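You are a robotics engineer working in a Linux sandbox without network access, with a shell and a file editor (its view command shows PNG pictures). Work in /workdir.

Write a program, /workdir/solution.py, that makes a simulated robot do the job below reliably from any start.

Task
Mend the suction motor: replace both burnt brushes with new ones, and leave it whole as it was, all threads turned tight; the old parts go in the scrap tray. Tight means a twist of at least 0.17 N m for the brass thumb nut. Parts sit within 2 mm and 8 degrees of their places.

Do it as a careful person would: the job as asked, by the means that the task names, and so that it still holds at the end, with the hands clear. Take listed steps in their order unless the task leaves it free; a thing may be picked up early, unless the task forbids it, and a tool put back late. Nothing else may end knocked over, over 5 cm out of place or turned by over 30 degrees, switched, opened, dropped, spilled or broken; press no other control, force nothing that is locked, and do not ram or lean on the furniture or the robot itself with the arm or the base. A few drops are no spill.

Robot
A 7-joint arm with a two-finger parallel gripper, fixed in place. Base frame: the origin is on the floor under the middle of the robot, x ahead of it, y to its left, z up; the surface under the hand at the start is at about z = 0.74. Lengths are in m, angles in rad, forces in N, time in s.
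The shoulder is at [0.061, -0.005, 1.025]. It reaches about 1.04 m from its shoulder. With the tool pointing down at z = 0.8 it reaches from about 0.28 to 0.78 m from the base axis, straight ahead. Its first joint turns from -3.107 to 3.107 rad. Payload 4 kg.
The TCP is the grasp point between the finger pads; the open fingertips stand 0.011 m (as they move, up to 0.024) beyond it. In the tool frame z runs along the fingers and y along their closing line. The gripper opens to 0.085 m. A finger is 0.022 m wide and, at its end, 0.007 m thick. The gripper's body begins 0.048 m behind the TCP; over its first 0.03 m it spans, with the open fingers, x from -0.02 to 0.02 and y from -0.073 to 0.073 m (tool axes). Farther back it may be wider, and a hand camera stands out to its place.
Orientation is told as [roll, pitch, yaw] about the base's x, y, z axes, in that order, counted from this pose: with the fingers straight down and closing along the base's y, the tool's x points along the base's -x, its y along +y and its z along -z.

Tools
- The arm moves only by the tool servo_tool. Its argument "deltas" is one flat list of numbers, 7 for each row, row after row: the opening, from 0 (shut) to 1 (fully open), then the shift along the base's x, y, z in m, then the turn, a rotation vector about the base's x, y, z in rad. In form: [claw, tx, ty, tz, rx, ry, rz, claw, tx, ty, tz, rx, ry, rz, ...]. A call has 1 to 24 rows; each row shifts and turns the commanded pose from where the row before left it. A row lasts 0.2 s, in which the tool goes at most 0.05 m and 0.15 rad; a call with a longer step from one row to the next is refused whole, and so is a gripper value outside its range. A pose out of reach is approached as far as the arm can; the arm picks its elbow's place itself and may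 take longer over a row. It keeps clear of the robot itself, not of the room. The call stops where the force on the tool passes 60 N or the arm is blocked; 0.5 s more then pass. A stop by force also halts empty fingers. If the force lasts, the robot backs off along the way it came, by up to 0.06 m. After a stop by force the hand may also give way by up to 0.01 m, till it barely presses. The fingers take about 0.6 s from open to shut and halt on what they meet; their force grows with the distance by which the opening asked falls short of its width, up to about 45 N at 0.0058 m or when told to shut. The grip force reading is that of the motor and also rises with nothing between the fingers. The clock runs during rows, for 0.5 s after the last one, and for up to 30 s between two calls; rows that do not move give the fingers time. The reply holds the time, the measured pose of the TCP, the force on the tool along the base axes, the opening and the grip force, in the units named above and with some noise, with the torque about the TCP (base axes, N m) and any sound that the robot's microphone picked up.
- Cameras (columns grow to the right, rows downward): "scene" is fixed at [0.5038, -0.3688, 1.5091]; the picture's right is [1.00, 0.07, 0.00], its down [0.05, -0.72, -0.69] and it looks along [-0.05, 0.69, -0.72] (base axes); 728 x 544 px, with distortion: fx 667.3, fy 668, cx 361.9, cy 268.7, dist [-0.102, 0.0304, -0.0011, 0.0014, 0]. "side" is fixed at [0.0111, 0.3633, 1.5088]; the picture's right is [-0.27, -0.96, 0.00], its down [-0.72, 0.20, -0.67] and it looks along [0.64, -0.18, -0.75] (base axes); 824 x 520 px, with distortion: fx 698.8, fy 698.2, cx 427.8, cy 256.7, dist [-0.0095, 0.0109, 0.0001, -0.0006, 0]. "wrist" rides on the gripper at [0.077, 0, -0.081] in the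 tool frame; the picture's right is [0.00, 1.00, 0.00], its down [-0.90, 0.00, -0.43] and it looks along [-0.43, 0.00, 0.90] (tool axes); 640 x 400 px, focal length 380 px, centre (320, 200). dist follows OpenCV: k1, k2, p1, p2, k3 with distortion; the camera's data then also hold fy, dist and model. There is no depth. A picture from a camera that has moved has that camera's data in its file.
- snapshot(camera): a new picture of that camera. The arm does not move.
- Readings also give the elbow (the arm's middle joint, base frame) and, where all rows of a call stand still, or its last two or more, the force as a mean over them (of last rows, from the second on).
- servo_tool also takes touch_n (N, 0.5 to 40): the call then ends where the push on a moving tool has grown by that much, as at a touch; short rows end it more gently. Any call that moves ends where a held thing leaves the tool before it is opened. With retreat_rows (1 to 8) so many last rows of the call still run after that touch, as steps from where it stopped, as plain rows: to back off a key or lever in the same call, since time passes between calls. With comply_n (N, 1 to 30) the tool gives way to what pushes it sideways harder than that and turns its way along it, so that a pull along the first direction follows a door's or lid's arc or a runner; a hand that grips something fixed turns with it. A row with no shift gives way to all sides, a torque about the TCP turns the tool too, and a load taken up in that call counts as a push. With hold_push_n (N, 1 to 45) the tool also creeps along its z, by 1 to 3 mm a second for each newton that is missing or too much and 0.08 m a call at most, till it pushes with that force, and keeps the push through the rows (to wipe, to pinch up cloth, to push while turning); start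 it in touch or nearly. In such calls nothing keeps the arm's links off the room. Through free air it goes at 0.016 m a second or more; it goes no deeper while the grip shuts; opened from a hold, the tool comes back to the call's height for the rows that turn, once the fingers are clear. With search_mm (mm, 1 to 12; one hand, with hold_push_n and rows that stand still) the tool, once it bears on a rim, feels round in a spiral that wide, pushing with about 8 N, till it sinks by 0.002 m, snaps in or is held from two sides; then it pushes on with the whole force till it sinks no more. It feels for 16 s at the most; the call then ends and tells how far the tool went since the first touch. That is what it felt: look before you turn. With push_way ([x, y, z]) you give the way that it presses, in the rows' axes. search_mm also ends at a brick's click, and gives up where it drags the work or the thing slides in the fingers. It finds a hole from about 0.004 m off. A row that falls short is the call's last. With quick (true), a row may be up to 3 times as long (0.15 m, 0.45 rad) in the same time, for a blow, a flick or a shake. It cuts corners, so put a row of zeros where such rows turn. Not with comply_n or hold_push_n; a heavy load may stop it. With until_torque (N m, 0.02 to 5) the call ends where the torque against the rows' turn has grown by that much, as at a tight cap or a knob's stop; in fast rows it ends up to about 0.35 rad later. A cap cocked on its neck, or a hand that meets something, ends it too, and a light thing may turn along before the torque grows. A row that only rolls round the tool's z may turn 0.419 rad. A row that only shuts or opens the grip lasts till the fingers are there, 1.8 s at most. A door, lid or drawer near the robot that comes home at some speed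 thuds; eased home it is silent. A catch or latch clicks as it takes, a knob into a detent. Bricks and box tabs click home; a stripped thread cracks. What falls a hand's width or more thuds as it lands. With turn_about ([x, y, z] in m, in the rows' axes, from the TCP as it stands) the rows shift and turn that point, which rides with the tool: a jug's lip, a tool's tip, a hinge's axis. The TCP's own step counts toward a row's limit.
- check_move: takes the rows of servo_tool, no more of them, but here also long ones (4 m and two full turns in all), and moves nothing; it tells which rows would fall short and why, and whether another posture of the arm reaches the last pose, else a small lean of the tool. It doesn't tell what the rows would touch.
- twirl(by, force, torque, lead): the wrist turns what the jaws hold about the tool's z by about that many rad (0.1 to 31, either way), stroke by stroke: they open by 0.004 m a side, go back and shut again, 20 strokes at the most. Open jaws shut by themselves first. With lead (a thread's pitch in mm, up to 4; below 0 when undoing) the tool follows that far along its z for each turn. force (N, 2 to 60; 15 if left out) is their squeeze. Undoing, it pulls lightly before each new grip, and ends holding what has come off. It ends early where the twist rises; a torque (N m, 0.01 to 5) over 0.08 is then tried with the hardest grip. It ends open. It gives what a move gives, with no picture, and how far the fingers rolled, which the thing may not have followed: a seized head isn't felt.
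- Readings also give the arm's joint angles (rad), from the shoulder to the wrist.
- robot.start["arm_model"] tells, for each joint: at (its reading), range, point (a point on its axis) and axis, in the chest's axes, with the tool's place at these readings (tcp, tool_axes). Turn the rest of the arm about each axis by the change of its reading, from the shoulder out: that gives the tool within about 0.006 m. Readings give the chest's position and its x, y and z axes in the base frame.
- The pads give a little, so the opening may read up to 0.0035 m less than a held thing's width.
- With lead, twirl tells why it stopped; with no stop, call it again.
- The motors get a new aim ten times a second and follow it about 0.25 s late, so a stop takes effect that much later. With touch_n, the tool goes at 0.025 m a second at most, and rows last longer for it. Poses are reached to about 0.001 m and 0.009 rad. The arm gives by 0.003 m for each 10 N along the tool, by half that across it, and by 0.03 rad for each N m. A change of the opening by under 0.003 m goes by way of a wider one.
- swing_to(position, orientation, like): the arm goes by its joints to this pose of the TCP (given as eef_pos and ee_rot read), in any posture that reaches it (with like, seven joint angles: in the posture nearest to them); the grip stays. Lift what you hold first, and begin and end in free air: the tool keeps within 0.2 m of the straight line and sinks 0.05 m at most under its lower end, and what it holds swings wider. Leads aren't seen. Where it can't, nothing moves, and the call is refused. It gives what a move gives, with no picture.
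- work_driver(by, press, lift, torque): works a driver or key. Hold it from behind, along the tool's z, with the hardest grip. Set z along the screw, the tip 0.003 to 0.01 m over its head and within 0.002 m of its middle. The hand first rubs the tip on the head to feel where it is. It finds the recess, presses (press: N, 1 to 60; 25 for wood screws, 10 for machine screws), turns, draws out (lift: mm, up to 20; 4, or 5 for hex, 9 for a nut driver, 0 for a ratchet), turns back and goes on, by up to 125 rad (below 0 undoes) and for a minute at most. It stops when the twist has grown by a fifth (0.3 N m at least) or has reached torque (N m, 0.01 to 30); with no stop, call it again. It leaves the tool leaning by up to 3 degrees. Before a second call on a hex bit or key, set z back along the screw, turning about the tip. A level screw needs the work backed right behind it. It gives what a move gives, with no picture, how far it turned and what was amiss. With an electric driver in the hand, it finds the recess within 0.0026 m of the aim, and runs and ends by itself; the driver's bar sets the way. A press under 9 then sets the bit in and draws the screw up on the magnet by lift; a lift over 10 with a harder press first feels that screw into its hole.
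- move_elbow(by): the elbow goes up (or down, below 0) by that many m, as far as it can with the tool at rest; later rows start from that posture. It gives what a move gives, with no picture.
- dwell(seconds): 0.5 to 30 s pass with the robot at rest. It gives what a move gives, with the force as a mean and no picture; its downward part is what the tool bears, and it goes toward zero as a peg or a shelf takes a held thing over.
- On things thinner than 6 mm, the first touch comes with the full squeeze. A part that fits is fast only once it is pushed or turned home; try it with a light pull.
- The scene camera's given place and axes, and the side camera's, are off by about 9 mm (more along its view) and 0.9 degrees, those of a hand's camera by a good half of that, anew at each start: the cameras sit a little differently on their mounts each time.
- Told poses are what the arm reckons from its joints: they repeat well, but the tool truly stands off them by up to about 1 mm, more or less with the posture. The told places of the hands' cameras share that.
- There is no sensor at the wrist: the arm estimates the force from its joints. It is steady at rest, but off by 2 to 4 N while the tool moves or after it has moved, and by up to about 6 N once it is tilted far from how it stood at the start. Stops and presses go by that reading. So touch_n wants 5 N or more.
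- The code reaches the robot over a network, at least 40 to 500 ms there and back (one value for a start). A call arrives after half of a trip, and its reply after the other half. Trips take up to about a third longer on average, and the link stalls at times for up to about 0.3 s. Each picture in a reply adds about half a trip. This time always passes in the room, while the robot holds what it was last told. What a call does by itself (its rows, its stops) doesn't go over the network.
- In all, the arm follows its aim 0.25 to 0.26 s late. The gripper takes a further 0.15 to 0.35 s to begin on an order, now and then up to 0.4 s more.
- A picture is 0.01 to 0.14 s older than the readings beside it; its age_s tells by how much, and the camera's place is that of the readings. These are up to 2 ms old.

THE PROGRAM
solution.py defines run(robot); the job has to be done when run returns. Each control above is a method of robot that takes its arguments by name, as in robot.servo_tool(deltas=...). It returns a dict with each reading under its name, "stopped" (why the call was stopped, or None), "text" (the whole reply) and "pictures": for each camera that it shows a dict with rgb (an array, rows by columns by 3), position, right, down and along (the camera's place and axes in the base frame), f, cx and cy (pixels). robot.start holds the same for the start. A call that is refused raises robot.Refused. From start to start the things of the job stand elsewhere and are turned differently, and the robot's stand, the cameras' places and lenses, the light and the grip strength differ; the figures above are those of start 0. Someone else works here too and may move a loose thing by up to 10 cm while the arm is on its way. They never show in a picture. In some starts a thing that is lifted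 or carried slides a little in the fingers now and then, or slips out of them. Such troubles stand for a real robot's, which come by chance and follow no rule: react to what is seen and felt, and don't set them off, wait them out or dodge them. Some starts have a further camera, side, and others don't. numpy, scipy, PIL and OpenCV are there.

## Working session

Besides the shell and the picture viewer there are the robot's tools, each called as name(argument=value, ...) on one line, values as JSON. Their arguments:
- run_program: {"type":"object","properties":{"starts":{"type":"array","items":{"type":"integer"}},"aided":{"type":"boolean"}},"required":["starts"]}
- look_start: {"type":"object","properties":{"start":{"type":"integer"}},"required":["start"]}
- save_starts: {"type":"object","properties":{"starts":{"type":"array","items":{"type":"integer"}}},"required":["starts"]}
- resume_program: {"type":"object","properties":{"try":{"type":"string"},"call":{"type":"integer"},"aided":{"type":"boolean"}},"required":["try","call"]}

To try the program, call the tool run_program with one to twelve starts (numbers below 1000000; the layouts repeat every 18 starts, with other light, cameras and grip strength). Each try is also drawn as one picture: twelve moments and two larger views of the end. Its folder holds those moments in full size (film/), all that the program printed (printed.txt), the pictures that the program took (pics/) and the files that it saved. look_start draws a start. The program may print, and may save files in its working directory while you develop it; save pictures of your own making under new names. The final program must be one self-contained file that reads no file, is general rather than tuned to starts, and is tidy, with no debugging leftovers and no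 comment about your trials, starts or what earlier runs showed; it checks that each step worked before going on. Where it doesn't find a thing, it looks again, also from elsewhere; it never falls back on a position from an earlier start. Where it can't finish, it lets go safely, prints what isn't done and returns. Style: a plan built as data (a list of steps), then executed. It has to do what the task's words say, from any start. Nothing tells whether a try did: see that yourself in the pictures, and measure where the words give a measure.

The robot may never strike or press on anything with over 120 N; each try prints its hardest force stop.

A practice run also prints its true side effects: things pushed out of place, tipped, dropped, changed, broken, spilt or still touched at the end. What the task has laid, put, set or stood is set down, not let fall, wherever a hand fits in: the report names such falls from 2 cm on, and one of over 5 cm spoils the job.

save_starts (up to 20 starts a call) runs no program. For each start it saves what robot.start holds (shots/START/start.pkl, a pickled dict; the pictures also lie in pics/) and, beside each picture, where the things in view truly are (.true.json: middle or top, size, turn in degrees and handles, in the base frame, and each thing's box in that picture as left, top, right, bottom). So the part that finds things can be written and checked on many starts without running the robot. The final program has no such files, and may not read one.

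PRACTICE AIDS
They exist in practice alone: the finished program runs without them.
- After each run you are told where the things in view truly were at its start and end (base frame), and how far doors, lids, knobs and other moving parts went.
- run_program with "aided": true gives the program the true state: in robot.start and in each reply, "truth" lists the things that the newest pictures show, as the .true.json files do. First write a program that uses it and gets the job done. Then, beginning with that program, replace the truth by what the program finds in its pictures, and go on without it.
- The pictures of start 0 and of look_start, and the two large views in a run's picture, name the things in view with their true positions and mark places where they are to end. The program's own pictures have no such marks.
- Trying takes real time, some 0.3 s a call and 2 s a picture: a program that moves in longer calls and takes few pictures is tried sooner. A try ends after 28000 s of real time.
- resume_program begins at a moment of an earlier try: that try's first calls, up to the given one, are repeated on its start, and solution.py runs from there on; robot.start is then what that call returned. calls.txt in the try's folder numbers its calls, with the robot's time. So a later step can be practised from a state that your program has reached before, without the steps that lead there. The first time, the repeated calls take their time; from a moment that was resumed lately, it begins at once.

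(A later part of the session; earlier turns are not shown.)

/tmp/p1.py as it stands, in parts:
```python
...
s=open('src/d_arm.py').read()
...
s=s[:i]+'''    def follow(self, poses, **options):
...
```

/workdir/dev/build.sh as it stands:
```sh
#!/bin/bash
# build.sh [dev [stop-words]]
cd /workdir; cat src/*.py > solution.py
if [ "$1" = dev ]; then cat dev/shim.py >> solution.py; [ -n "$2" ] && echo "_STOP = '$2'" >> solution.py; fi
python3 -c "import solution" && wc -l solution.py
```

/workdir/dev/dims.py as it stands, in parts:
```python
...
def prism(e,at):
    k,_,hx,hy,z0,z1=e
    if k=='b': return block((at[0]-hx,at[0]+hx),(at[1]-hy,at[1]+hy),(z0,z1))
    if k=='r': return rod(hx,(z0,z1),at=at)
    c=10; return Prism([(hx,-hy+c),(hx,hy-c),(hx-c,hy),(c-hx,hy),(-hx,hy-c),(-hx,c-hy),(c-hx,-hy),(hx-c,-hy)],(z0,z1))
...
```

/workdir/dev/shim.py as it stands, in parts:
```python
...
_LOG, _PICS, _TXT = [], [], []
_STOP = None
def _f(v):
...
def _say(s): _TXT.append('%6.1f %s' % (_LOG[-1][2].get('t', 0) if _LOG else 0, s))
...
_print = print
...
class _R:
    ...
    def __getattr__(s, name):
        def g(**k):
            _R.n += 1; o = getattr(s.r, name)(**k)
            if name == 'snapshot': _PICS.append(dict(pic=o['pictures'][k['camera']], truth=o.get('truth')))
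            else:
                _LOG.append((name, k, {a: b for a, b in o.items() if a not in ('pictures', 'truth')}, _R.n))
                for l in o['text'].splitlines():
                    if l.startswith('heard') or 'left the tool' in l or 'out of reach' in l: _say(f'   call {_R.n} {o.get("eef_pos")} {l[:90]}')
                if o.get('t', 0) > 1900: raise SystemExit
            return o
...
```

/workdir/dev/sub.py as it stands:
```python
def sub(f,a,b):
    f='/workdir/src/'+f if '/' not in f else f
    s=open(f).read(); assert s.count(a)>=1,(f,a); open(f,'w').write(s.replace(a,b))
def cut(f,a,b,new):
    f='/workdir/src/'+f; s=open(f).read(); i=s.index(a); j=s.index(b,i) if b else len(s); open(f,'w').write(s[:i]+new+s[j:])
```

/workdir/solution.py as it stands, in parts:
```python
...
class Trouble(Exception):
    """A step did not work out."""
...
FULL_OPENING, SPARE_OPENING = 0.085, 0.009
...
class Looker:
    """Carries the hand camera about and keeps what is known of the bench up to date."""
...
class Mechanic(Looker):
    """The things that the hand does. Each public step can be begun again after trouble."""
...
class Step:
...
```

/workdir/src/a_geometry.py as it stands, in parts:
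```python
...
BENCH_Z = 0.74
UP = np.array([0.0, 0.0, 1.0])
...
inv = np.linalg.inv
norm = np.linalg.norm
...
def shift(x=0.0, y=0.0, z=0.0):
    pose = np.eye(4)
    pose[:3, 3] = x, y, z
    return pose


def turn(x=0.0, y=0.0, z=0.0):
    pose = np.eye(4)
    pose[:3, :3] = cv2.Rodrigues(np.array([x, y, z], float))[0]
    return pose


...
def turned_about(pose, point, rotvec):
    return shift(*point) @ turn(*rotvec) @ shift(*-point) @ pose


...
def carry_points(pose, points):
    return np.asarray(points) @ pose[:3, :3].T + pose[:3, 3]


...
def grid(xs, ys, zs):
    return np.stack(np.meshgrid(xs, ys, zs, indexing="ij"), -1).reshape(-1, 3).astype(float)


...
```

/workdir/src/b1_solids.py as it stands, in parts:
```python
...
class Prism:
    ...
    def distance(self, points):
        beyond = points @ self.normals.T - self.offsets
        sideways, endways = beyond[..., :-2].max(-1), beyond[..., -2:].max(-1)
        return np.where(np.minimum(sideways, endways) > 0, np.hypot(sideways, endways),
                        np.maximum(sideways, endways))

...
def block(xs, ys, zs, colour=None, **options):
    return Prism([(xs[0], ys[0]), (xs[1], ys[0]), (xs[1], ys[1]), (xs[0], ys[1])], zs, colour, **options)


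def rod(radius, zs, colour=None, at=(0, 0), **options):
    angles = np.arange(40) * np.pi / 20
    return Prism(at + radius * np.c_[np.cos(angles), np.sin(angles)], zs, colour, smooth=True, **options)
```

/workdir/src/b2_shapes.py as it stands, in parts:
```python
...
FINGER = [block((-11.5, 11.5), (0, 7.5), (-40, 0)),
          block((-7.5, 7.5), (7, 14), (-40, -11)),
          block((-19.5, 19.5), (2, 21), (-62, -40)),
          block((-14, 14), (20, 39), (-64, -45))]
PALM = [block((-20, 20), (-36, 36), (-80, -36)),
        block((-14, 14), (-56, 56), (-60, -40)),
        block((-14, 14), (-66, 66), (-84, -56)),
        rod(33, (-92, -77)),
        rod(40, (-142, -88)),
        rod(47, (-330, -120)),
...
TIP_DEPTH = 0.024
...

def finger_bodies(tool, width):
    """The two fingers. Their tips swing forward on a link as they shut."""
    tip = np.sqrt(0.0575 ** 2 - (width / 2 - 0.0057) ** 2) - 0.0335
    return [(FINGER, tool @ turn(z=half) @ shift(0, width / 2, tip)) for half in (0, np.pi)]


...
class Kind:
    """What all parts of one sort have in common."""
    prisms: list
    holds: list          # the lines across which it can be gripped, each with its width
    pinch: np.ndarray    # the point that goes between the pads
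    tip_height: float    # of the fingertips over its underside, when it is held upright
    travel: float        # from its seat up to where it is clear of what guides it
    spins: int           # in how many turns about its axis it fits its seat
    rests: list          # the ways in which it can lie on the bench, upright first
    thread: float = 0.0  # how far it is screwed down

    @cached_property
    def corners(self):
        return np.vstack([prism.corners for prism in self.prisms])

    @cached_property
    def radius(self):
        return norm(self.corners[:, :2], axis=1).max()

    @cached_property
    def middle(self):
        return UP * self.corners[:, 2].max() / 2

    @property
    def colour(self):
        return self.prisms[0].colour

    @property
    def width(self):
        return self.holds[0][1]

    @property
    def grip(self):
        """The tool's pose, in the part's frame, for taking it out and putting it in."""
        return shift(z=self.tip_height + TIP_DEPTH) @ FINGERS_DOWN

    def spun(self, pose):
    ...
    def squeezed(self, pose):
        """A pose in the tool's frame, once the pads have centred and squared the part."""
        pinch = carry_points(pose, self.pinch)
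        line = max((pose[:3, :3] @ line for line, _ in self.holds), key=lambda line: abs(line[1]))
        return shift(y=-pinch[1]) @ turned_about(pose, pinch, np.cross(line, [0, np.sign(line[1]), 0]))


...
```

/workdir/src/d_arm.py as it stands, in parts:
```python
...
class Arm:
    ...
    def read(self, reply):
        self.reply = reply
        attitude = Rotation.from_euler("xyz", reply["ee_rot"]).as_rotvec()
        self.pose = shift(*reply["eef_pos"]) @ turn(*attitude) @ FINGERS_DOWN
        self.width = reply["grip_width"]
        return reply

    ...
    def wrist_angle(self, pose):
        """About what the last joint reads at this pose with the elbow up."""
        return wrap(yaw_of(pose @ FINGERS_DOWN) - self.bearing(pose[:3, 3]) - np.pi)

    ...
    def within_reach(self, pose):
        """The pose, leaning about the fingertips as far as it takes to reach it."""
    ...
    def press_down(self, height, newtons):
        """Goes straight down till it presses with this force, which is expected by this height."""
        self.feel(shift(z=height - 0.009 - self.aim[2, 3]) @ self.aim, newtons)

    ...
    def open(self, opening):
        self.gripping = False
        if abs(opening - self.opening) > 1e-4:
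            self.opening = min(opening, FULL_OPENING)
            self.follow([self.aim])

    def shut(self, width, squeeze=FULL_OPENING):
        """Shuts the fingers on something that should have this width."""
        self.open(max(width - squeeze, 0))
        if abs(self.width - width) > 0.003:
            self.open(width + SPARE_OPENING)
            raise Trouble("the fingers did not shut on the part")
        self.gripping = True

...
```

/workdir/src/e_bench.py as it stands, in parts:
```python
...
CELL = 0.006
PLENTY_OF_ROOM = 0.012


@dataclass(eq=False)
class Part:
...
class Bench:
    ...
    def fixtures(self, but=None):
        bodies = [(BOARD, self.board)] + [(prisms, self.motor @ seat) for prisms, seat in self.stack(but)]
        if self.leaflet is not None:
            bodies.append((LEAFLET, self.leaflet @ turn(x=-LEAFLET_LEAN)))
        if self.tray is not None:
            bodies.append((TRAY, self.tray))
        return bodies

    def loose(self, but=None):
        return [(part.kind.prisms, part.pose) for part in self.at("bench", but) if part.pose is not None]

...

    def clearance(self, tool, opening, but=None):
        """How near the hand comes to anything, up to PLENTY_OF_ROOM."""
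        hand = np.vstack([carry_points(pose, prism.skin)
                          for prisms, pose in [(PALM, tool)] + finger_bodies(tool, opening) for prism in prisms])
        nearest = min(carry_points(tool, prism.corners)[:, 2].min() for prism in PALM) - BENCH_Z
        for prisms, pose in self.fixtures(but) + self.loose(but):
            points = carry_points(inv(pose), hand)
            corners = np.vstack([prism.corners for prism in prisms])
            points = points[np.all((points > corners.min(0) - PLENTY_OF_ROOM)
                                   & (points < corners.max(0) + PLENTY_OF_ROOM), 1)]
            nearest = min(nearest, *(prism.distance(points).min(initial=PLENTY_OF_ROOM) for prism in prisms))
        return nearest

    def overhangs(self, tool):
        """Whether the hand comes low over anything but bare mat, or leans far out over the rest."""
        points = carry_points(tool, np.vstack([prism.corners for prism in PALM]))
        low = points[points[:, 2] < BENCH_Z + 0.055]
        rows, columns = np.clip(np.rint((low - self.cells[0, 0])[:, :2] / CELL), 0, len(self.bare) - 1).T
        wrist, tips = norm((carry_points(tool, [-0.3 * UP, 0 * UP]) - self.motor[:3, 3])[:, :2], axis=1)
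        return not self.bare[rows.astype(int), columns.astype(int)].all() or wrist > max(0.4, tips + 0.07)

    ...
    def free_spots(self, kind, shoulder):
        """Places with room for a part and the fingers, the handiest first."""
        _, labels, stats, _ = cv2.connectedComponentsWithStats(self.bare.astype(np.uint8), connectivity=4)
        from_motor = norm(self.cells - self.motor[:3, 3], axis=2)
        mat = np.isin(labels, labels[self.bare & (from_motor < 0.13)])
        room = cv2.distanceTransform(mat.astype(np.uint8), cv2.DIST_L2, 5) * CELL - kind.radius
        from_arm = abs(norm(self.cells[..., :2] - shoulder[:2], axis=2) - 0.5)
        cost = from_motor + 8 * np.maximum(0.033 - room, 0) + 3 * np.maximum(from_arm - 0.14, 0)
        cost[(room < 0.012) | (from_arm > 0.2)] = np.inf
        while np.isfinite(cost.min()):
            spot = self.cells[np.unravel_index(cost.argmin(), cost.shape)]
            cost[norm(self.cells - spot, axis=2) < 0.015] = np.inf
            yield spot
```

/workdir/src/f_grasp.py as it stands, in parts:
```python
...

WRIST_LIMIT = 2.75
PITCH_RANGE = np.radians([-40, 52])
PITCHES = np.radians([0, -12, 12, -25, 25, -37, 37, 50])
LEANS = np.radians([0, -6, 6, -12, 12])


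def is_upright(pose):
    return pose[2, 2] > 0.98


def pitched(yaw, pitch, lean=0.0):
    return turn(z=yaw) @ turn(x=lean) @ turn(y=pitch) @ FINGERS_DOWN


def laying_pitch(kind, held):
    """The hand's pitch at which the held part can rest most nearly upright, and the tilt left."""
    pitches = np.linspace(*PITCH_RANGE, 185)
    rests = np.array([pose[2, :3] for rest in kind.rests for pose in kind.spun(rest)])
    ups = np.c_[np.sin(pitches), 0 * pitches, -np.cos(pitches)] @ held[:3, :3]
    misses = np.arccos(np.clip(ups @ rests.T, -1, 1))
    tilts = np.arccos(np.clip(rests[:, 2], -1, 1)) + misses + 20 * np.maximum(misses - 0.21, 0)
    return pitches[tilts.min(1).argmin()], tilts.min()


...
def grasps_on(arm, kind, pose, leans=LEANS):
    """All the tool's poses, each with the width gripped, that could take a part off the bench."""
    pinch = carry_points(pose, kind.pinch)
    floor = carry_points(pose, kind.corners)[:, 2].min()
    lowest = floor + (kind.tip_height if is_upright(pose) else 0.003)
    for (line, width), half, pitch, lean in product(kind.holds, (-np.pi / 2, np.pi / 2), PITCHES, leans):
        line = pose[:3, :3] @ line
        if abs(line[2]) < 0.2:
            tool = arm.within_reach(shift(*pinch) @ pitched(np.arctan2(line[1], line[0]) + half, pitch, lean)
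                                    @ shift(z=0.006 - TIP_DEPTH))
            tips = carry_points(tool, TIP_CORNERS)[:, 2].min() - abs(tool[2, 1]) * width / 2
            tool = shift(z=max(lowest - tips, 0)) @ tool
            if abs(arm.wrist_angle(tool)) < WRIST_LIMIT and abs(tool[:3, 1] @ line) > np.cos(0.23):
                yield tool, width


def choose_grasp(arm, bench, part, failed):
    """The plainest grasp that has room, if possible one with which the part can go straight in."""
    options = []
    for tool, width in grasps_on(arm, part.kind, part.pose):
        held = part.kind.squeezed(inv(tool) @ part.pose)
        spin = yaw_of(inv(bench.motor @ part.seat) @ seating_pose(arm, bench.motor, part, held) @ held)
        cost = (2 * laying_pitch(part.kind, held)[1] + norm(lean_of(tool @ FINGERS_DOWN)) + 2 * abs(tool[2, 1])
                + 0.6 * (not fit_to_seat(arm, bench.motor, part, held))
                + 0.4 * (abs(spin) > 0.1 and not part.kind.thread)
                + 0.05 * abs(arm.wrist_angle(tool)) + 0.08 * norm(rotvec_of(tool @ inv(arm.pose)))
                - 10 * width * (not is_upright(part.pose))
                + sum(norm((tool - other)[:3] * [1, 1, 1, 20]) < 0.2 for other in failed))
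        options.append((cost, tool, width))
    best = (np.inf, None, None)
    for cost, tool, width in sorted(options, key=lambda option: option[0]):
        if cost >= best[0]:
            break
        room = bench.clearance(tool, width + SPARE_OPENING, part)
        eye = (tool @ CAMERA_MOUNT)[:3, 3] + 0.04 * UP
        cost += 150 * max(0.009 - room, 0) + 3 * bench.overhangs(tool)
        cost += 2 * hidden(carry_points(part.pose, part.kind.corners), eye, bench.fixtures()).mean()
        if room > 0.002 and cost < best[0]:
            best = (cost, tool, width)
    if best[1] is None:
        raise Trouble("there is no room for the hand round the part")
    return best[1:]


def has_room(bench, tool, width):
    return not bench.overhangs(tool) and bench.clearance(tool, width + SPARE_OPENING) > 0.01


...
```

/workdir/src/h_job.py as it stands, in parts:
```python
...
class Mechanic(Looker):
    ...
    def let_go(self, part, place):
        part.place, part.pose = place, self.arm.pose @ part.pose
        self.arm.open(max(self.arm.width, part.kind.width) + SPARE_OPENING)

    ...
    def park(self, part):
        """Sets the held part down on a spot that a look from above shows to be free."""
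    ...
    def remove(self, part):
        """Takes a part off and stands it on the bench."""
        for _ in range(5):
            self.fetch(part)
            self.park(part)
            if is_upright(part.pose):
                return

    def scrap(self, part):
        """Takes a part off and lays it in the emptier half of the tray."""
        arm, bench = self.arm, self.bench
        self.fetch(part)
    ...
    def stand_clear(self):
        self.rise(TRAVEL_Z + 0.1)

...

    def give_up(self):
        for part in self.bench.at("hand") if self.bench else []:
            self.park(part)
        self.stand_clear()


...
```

View /workdir/dev/v.jpg

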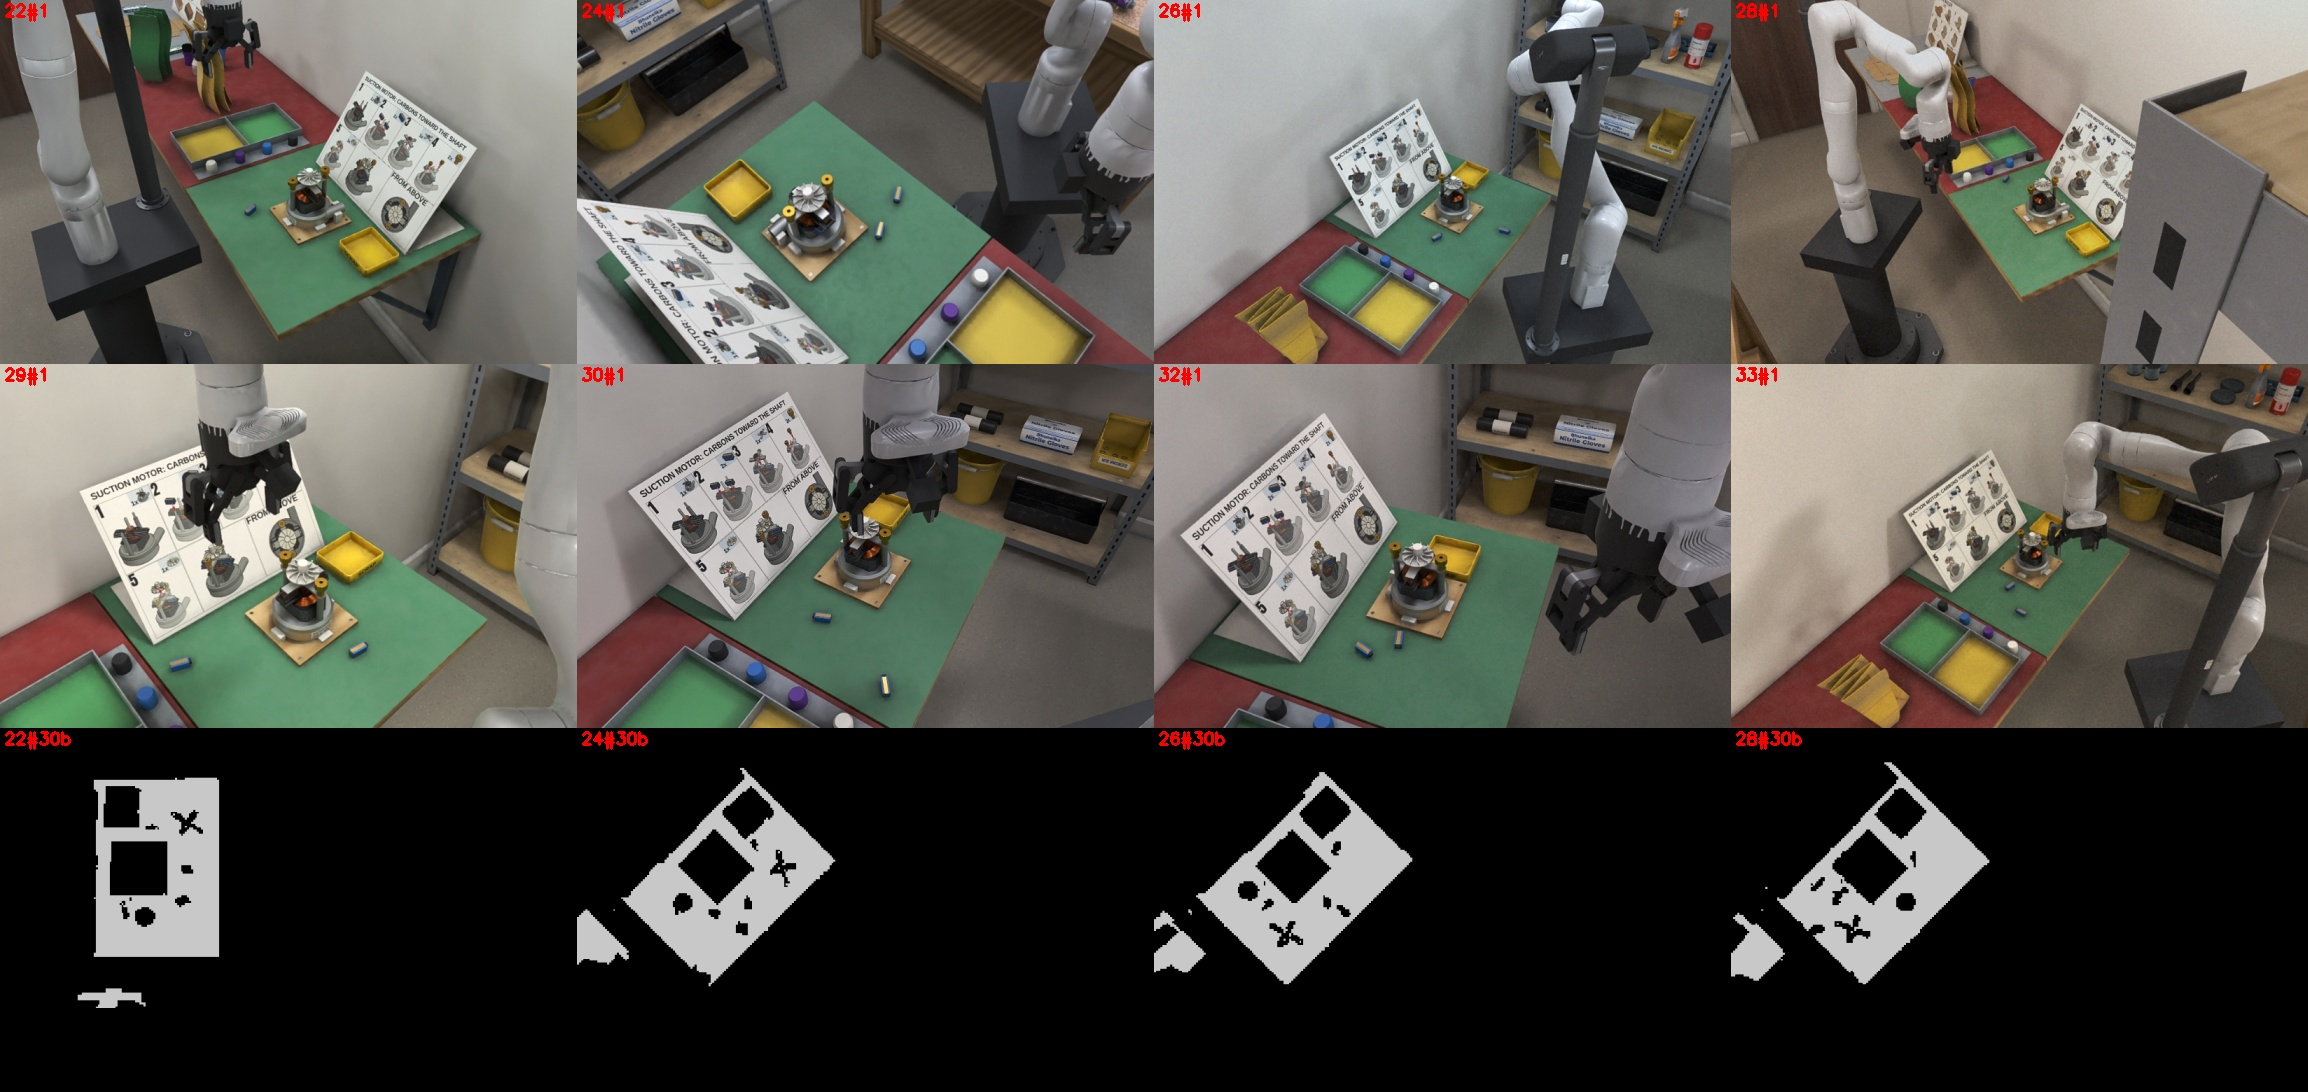

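```bash
cd /workdir; cp -r src dev/src_020; cat > /tmp/e.py <<'E'
exec(open('/workdir/dev/sub.py').read())
f='b2_shapes.py'
sub(f,'''    holds: list          # the lines across which it can be gripped, each with its width
    pinch: np.ndarray    # the point that goes between the pads
''','''    holds: list          # (closing line, width, middle) for each way to grip it, the usual one first
''')
sub(f,'''    thread: float = 0.0 ''','''    steady: float        # how far it can be tilted from a rest and still fall back to it
    thread: float = 0.0 ''')
sub(f,'''    @property
    def grip(self):''','''    @property
    def pinch(self):
        return self.holds[0][2]

    @property
    def grip(self):''')
cut(f,'        pinch = carry_points(pose, self.pinch)',None,'''        line, _, middle = max(self.holds, key=lambda hold: abs(pose[1, :3] @ hold[0]))
        line, middle = pose[:3, :3] @ line, carry_points(pose, middle)
        return shift(y=-middle[1]) @ turned_about(pose, middle, np.cross(line, [0, np.sign(line[1]), 0]))


def all_round(width, height):
    return [(np.array([np.sin(angle), np.cos(angle), 0]), width, height * UP)
            for angle in np.arange(6) * np.pi / 6]


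ROUND = 12
ON_ANY_SIDE = [turn(x=quarter * np.pi / 2) for quarter in (0, 1, -1, 2)]
ALONG, ACROSS = np.eye(3)[:2]
FAN = Kind([rod(29.2, (0, 1.8), "pale"), rod(27, (1.8, 7), "pale", traced=False),
            rod(9, (1.8, 24.7), "pale")],
           holds=all_round(0.018, 0.019) + all_round(0.0584, 0.001),
           tip_height=0.0135, travel=0.017, spins=ROUND,
           rests=[turn(), turn(y=2.43), turn(y=np.pi)], steady=0.9)
NUT = Kind([rod(6.6, (0.1, 15.5), "brass"), rod(11.35, (15.5, 26.7), "brass"),
            rod(3.05, (26.7, 27), "dark"), rod(3.05, (0, 0.1), "dark")],
           holds=all_round(0.0226, 0.021) + [(UP, 0.027, 0.0135 * UP)],
           tip_height=0.015, travel=0.016, spins=ROUND,
           rests=[turn(), turn(y=1.27), turn(y=np.pi / 2), turn(y=np.pi)], steady=0.21, thread=0.006)
BRACKET = Kind([block((-43, 43), (-9, 9), (0, 5), "pale"), block((-7.8, 7.8), (-40, 40), (0, 5), "pale"),
                *(rod(9.5, (0, 5.2), "pale", at=(0, y)) for y in (-46, 46)),
                *(rod(4, (5.2, 5.25), at=(0, y)) for y in (-46, 46)),
                rod(14, (5, 18.5), "pale"), rod(10.4, (18.5, 19.2), "red")],
               holds=all_round(0.0268, 0.012), tip_height=0.0075, travel=0.037, spins=2,
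               rests=[turn(), turn(y=np.pi)], steady=0.9)
NEW_BRUSH = Kind([block((-15.7, 15.7), (-6.75, 6.75), (0, 15.6), "blue"),
                  block((-20, -15.7), (-4, 4), (6.1, 13.3), "dark"),
                  block((-13.95, 16.05), (-3.4, 3.4), (15.6, 15.9), "brass"),
                  block((15.7, 16.05), (-3.4, 3.4), (6.1, 15.6), "brass")],
                 holds=[(ACROSS, 0.0139, 0.008 * UP), (ALONG, 0.0355, 0.008 * UP - 0.002 * ALONG),
                        (UP, 0.016, 0.008 * UP)],
                 tip_height=0.0082, travel=0.010, spins=1,
                 rests=ON_ANY_SIDE + [turn(y=np.pi / 2)], steady=0.3)
OLD_BRUSH = Kind([block((-16, 16), (-7, 7), (0, 16), "dark")],
                 holds=[(ACROSS, 0.0145, 0.008 * UP), (ALONG, 0.0325, 0.008 * UP)],
                 tip_height=0.0082, travel=0.010, spins=2, rests=[turn()], steady=0.3)

''')
f='f_grasp.py'
sub(f,'np.maximum(misses - 0.21, 0)','np.maximum(misses - kind.steady, 0)')
sub(f,'''LEANS = np.radians([0, -6, 6, -12, 12])
''','''LEANS = np.radians([0, -6, 6, -12, 12])
SIDESTEPS = [shift(x=x, z=z) for x, z in product((0, -0.006, 0.006), (0, -0.0035))]
''')
cut(f,'    pinch = carry_points(pose, kind.pinch)\n    floor','def choose_grasp','''    floor = carry_points(pose, kind.corners)[:, 2].min()
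    lowest = floor + (kind.tip_height if is_upright(pose) else 0.003)
    for line, width, middle in kind.holds:
        line, middle = pose[:3, :3] @ line, carry_points(pose, middle)
        if abs(line[2]) > 0.31 or middle[2] < lowest - 0.001:
            continue
        for half, pitch, lean in product((-np.pi / 2, np.pi / 2), PITCHES, leans):
            attitude = pitched(np.arctan2(line[1], line[0]) + half, pitch, lean)
            tool = arm.within_reach(shift(*middle) @ attitude @ shift(z=0.006 - tip_depth(width)))
            tips = carry_points(tool, grid([-0.011, 0.011], [-width / 2, width / 2], [tip_depth(width)]))
            tool = shift(z=max(lowest - tips[:, 2].min(), 0)) @ tool
            if abs(arm.wrist_angle(tool)) < WRIST_LIMIT and abs(tool[:3, 1] @ line) > np.cos(0.23):
                yield tool, width


''')
sub(f,'''        options.append((cost, tool, width))
''','''        options += [(cost + 250 * norm(step[:3, 3]), tool @ step, width)
                    for step in SIDESTEPS if (tool @ step)[2, 3] > tool[2, 3] - 0.001]
''')
sub(f,'''        room = bench.clearance(tool, width + SPARE_OPENING, part)
        eye''','''        room = clearance(tool, width + SPARE_OPENING, bench.fixtures() + bench.loose(part))
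        if room < 0.002 or clearance(tool, width + SPARE_OPENING, [(part.kind.prisms, part.pose)]) < 0.0005:
            continue
        eye''')
sub(f,'if room > 0.002 and cost < best[0]:','if cost < best[0]:')
sub(f,'''    return not bench.overhangs(tool) and bench.clearance(tool, width + SPARE_OPENING) > 0.01''',
'''    return (not bench.overhangs(tool)
            and clearance(tool, width + SPARE_OPENING, bench.fixtures() + bench.loose()) > 0.01)''')
sub(f,'''def laying_pitch''','''def clearance(tool, opening, bodies):
    """How near the hand comes to these bodies, or its palm to the bench, up to PLENTY_OF_ROOM."""
    hand = np.vstack([carry_points(pose, prism.skin)
                      for prisms, pose in [(PALM, tool)] + finger_bodies(tool, opening) for prism in prisms])
    nearest = min(carry_points(tool, prism.corners)[:, 2].min() for prism in PALM) - BENCH_Z
    for prisms, pose in bodies:
        points = carry_points(inv(pose), hand)
        corners = np.vstack([prism.corners for prism in prisms])
        points = points[np.all((points > corners.min(0) - PLENTY_OF_ROOM)
                               & (points < corners.max(0) + PLENTY_OF_ROOM), 1)]
        nearest = min(nearest, *(prism.distance(points).min(initial=PLENTY_OF_ROOM) for prism in prisms))
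    return nearest


def laying_pitch''')
sub(f,'WRIST_LIMIT = 2.75\n','WRIST_LIMIT = 2.75\nPLENTY_OF_ROOM = 0.012\n')
f='e_bench.py'
sub(f,'PLENTY_OF_ROOM = 0.012\n','')
cut(f,'    def clearance','    def overhangs','')
sub(f,'''        """Places with room for a part and the fingers, the handiest first."""''','''        """Places with room for a part and the fingers, the handiest first.

        Nuts can roll, so they get the back of the bench, and other parts the front.
        """''')
sub(f,'''        cost[(room''','''        cost += (-1.0 if kind is NUT else 0.2) * carry_points(inv(self.motor), self.cells)[..., 1].clip(-0.1, 0.02)
        cost[(room''')
f='b2_shapes.py'
cut(f,'def finger_bodies','@dataclass','''def tip_depth(width):
    """How far the fingertips stand beyond the TCP. They swing forward on a link as they shut."""
    return np.sqrt(0.0575 ** 2 - (width / 2 - 0.0057) ** 2) - 0.0335


def finger_bodies(tool, width):
    return [(FINGER, tool @ turn(z=half) @ shift(0, width / 2, tip_depth(width))) for half in (0, np.pi)]


''')
f='h_job.py'
sub(f,'''            self.park(part)
        self.stand_clear()''','''            try:
                self.park(part)
            except Trouble:
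                if part.place == "hand":
                    self.arm.press_down(BENCH_Z + TIP_DEPTH, 6)
                    self.let_go(part, "bench")
        self.stand_clear()''')
sub(f,'''    def give_up(self):
''','''    def give_up(self):
        """Sets down what is held: on a free spot, or else on whatever is below it."""
''')
E
python3 /tmp/e.py; dev/build.sh dev; python3 dev/t12.py 1 '019_start36:50:nut 1' '019_start33:48:nut 1' '019_start32:32:new brush 1' '019_start32:32:fan'
```

```text
1633 solution.py
019_start36:50:nut 1 72>0  90>90>0  180>91>10  72>8  90>1  180>179>91>10  72>8  90>12  180>90>10  72>8  89>73>8  180>90>10  72>8  90>89>0 cpu 12.3
019_start33:48:nut 1 72>12  90>1  180>91>1  72>72>10  90>73>1  180>91>1  72>89>0  90>90>11  180>91>1  72>8  90>90>1  180>90>0  72>8  90 X(room) [174. 123.] cpu 5.8
019_start32:32:new brush 1 90>13  90>89>12  180>179>102>13  90>11  90>13  90>90>14  180>90>14  90>90>8  90>90>6  90>90>6  180>102>18  90 X(room) [-116.  -71.]  89>13  90>13 cpu 2.9
019_start32:32:fan 139>139>49  180>139>49  139>51  180>139>49  139>50  180>139>49  139>139>49  180>139>49  139>139>49  180>139>49  139>50  180>139>49  139>139>49  180>139>49 cpu 2.4
```

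```bash
cd /workdir; cat > dev/dropshim.py <<'E'
# ---- drop drill: the shim opens the fingers at random moments of carrying, to exercise the recovery
_rng = None; _LOST = set(); _P = 0.014; _LIMIT = 2300
_Rget = _R.__getattr__
def _Rget2(s, name):
    g = _Rget(s, name)
    if name != 'servo_tool': return g
    def h(**k):
        global _rng
        _rng = _rng or np.random.default_rng(int(abs(sum(s.start['joint angles'])) * 1e4) + int(np.asarray(s.start['pictures']['wrist']['rgb']).sum()))
        d = np.reshape(k['deltas'], (-1, 7)).copy(); w = _LOG[-1][2]['grip_width'] if _LOG else 0
        if len(k) == 1 and d[0, 0] == 0 and w > .008 and norm(d[:, 1:4].sum(0)) > .03:
            hit = np.flatnonzero(_rng.random(len(d)) < _P)
            if len(hit):
                d[hit[0]:, 0] = (w + .007) / .085; _say(f'   DRILL drop at row {hit[0]}/{len(d)}')
                g(deltas=[float(x) for x in d.ravel()]); return g(deltas=[0.0] * 7)
        return g(**k)
    return h
_R.__getattr__ = _Rget2
_carry2 = carry_out
_find = Looker.find
def _find2(s, part):
    if part.name in _LOST: raise Trouble('lost')
    try: return _find(s, part)
    except Trouble as e:
        if 'not to be seen' in str(e): _LOST.add(part.name)
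        raise
Looker.find = _find2
def carry_out(m, step):
    if step.part in _LOST: return True
    if not _carry2(m, step) and step.part:
        _LOST.add(step.part); _print('GAVE UP', step.part); _carry2(m, Step('let go safely', Mechanic.give_up))
        if m.bench.parts[step.part].place == 'bench': m.bench.parts[step.part].pose = None
    return True
def print(*a): _say('!! ' + ' '.join(map(str, a)))
E
sed -i "s/o.get('t', 0) > 1900/o.get('t', 0) > _LIMIT/; s/^_STOP = None/_STOP = None; _LIMIT = 1900/" dev/shim.py
dev/build.sh dev; cat dev/dropshim.py >> solution.py; python3 -c "import solution"
```

```text
1633 solution.py
```

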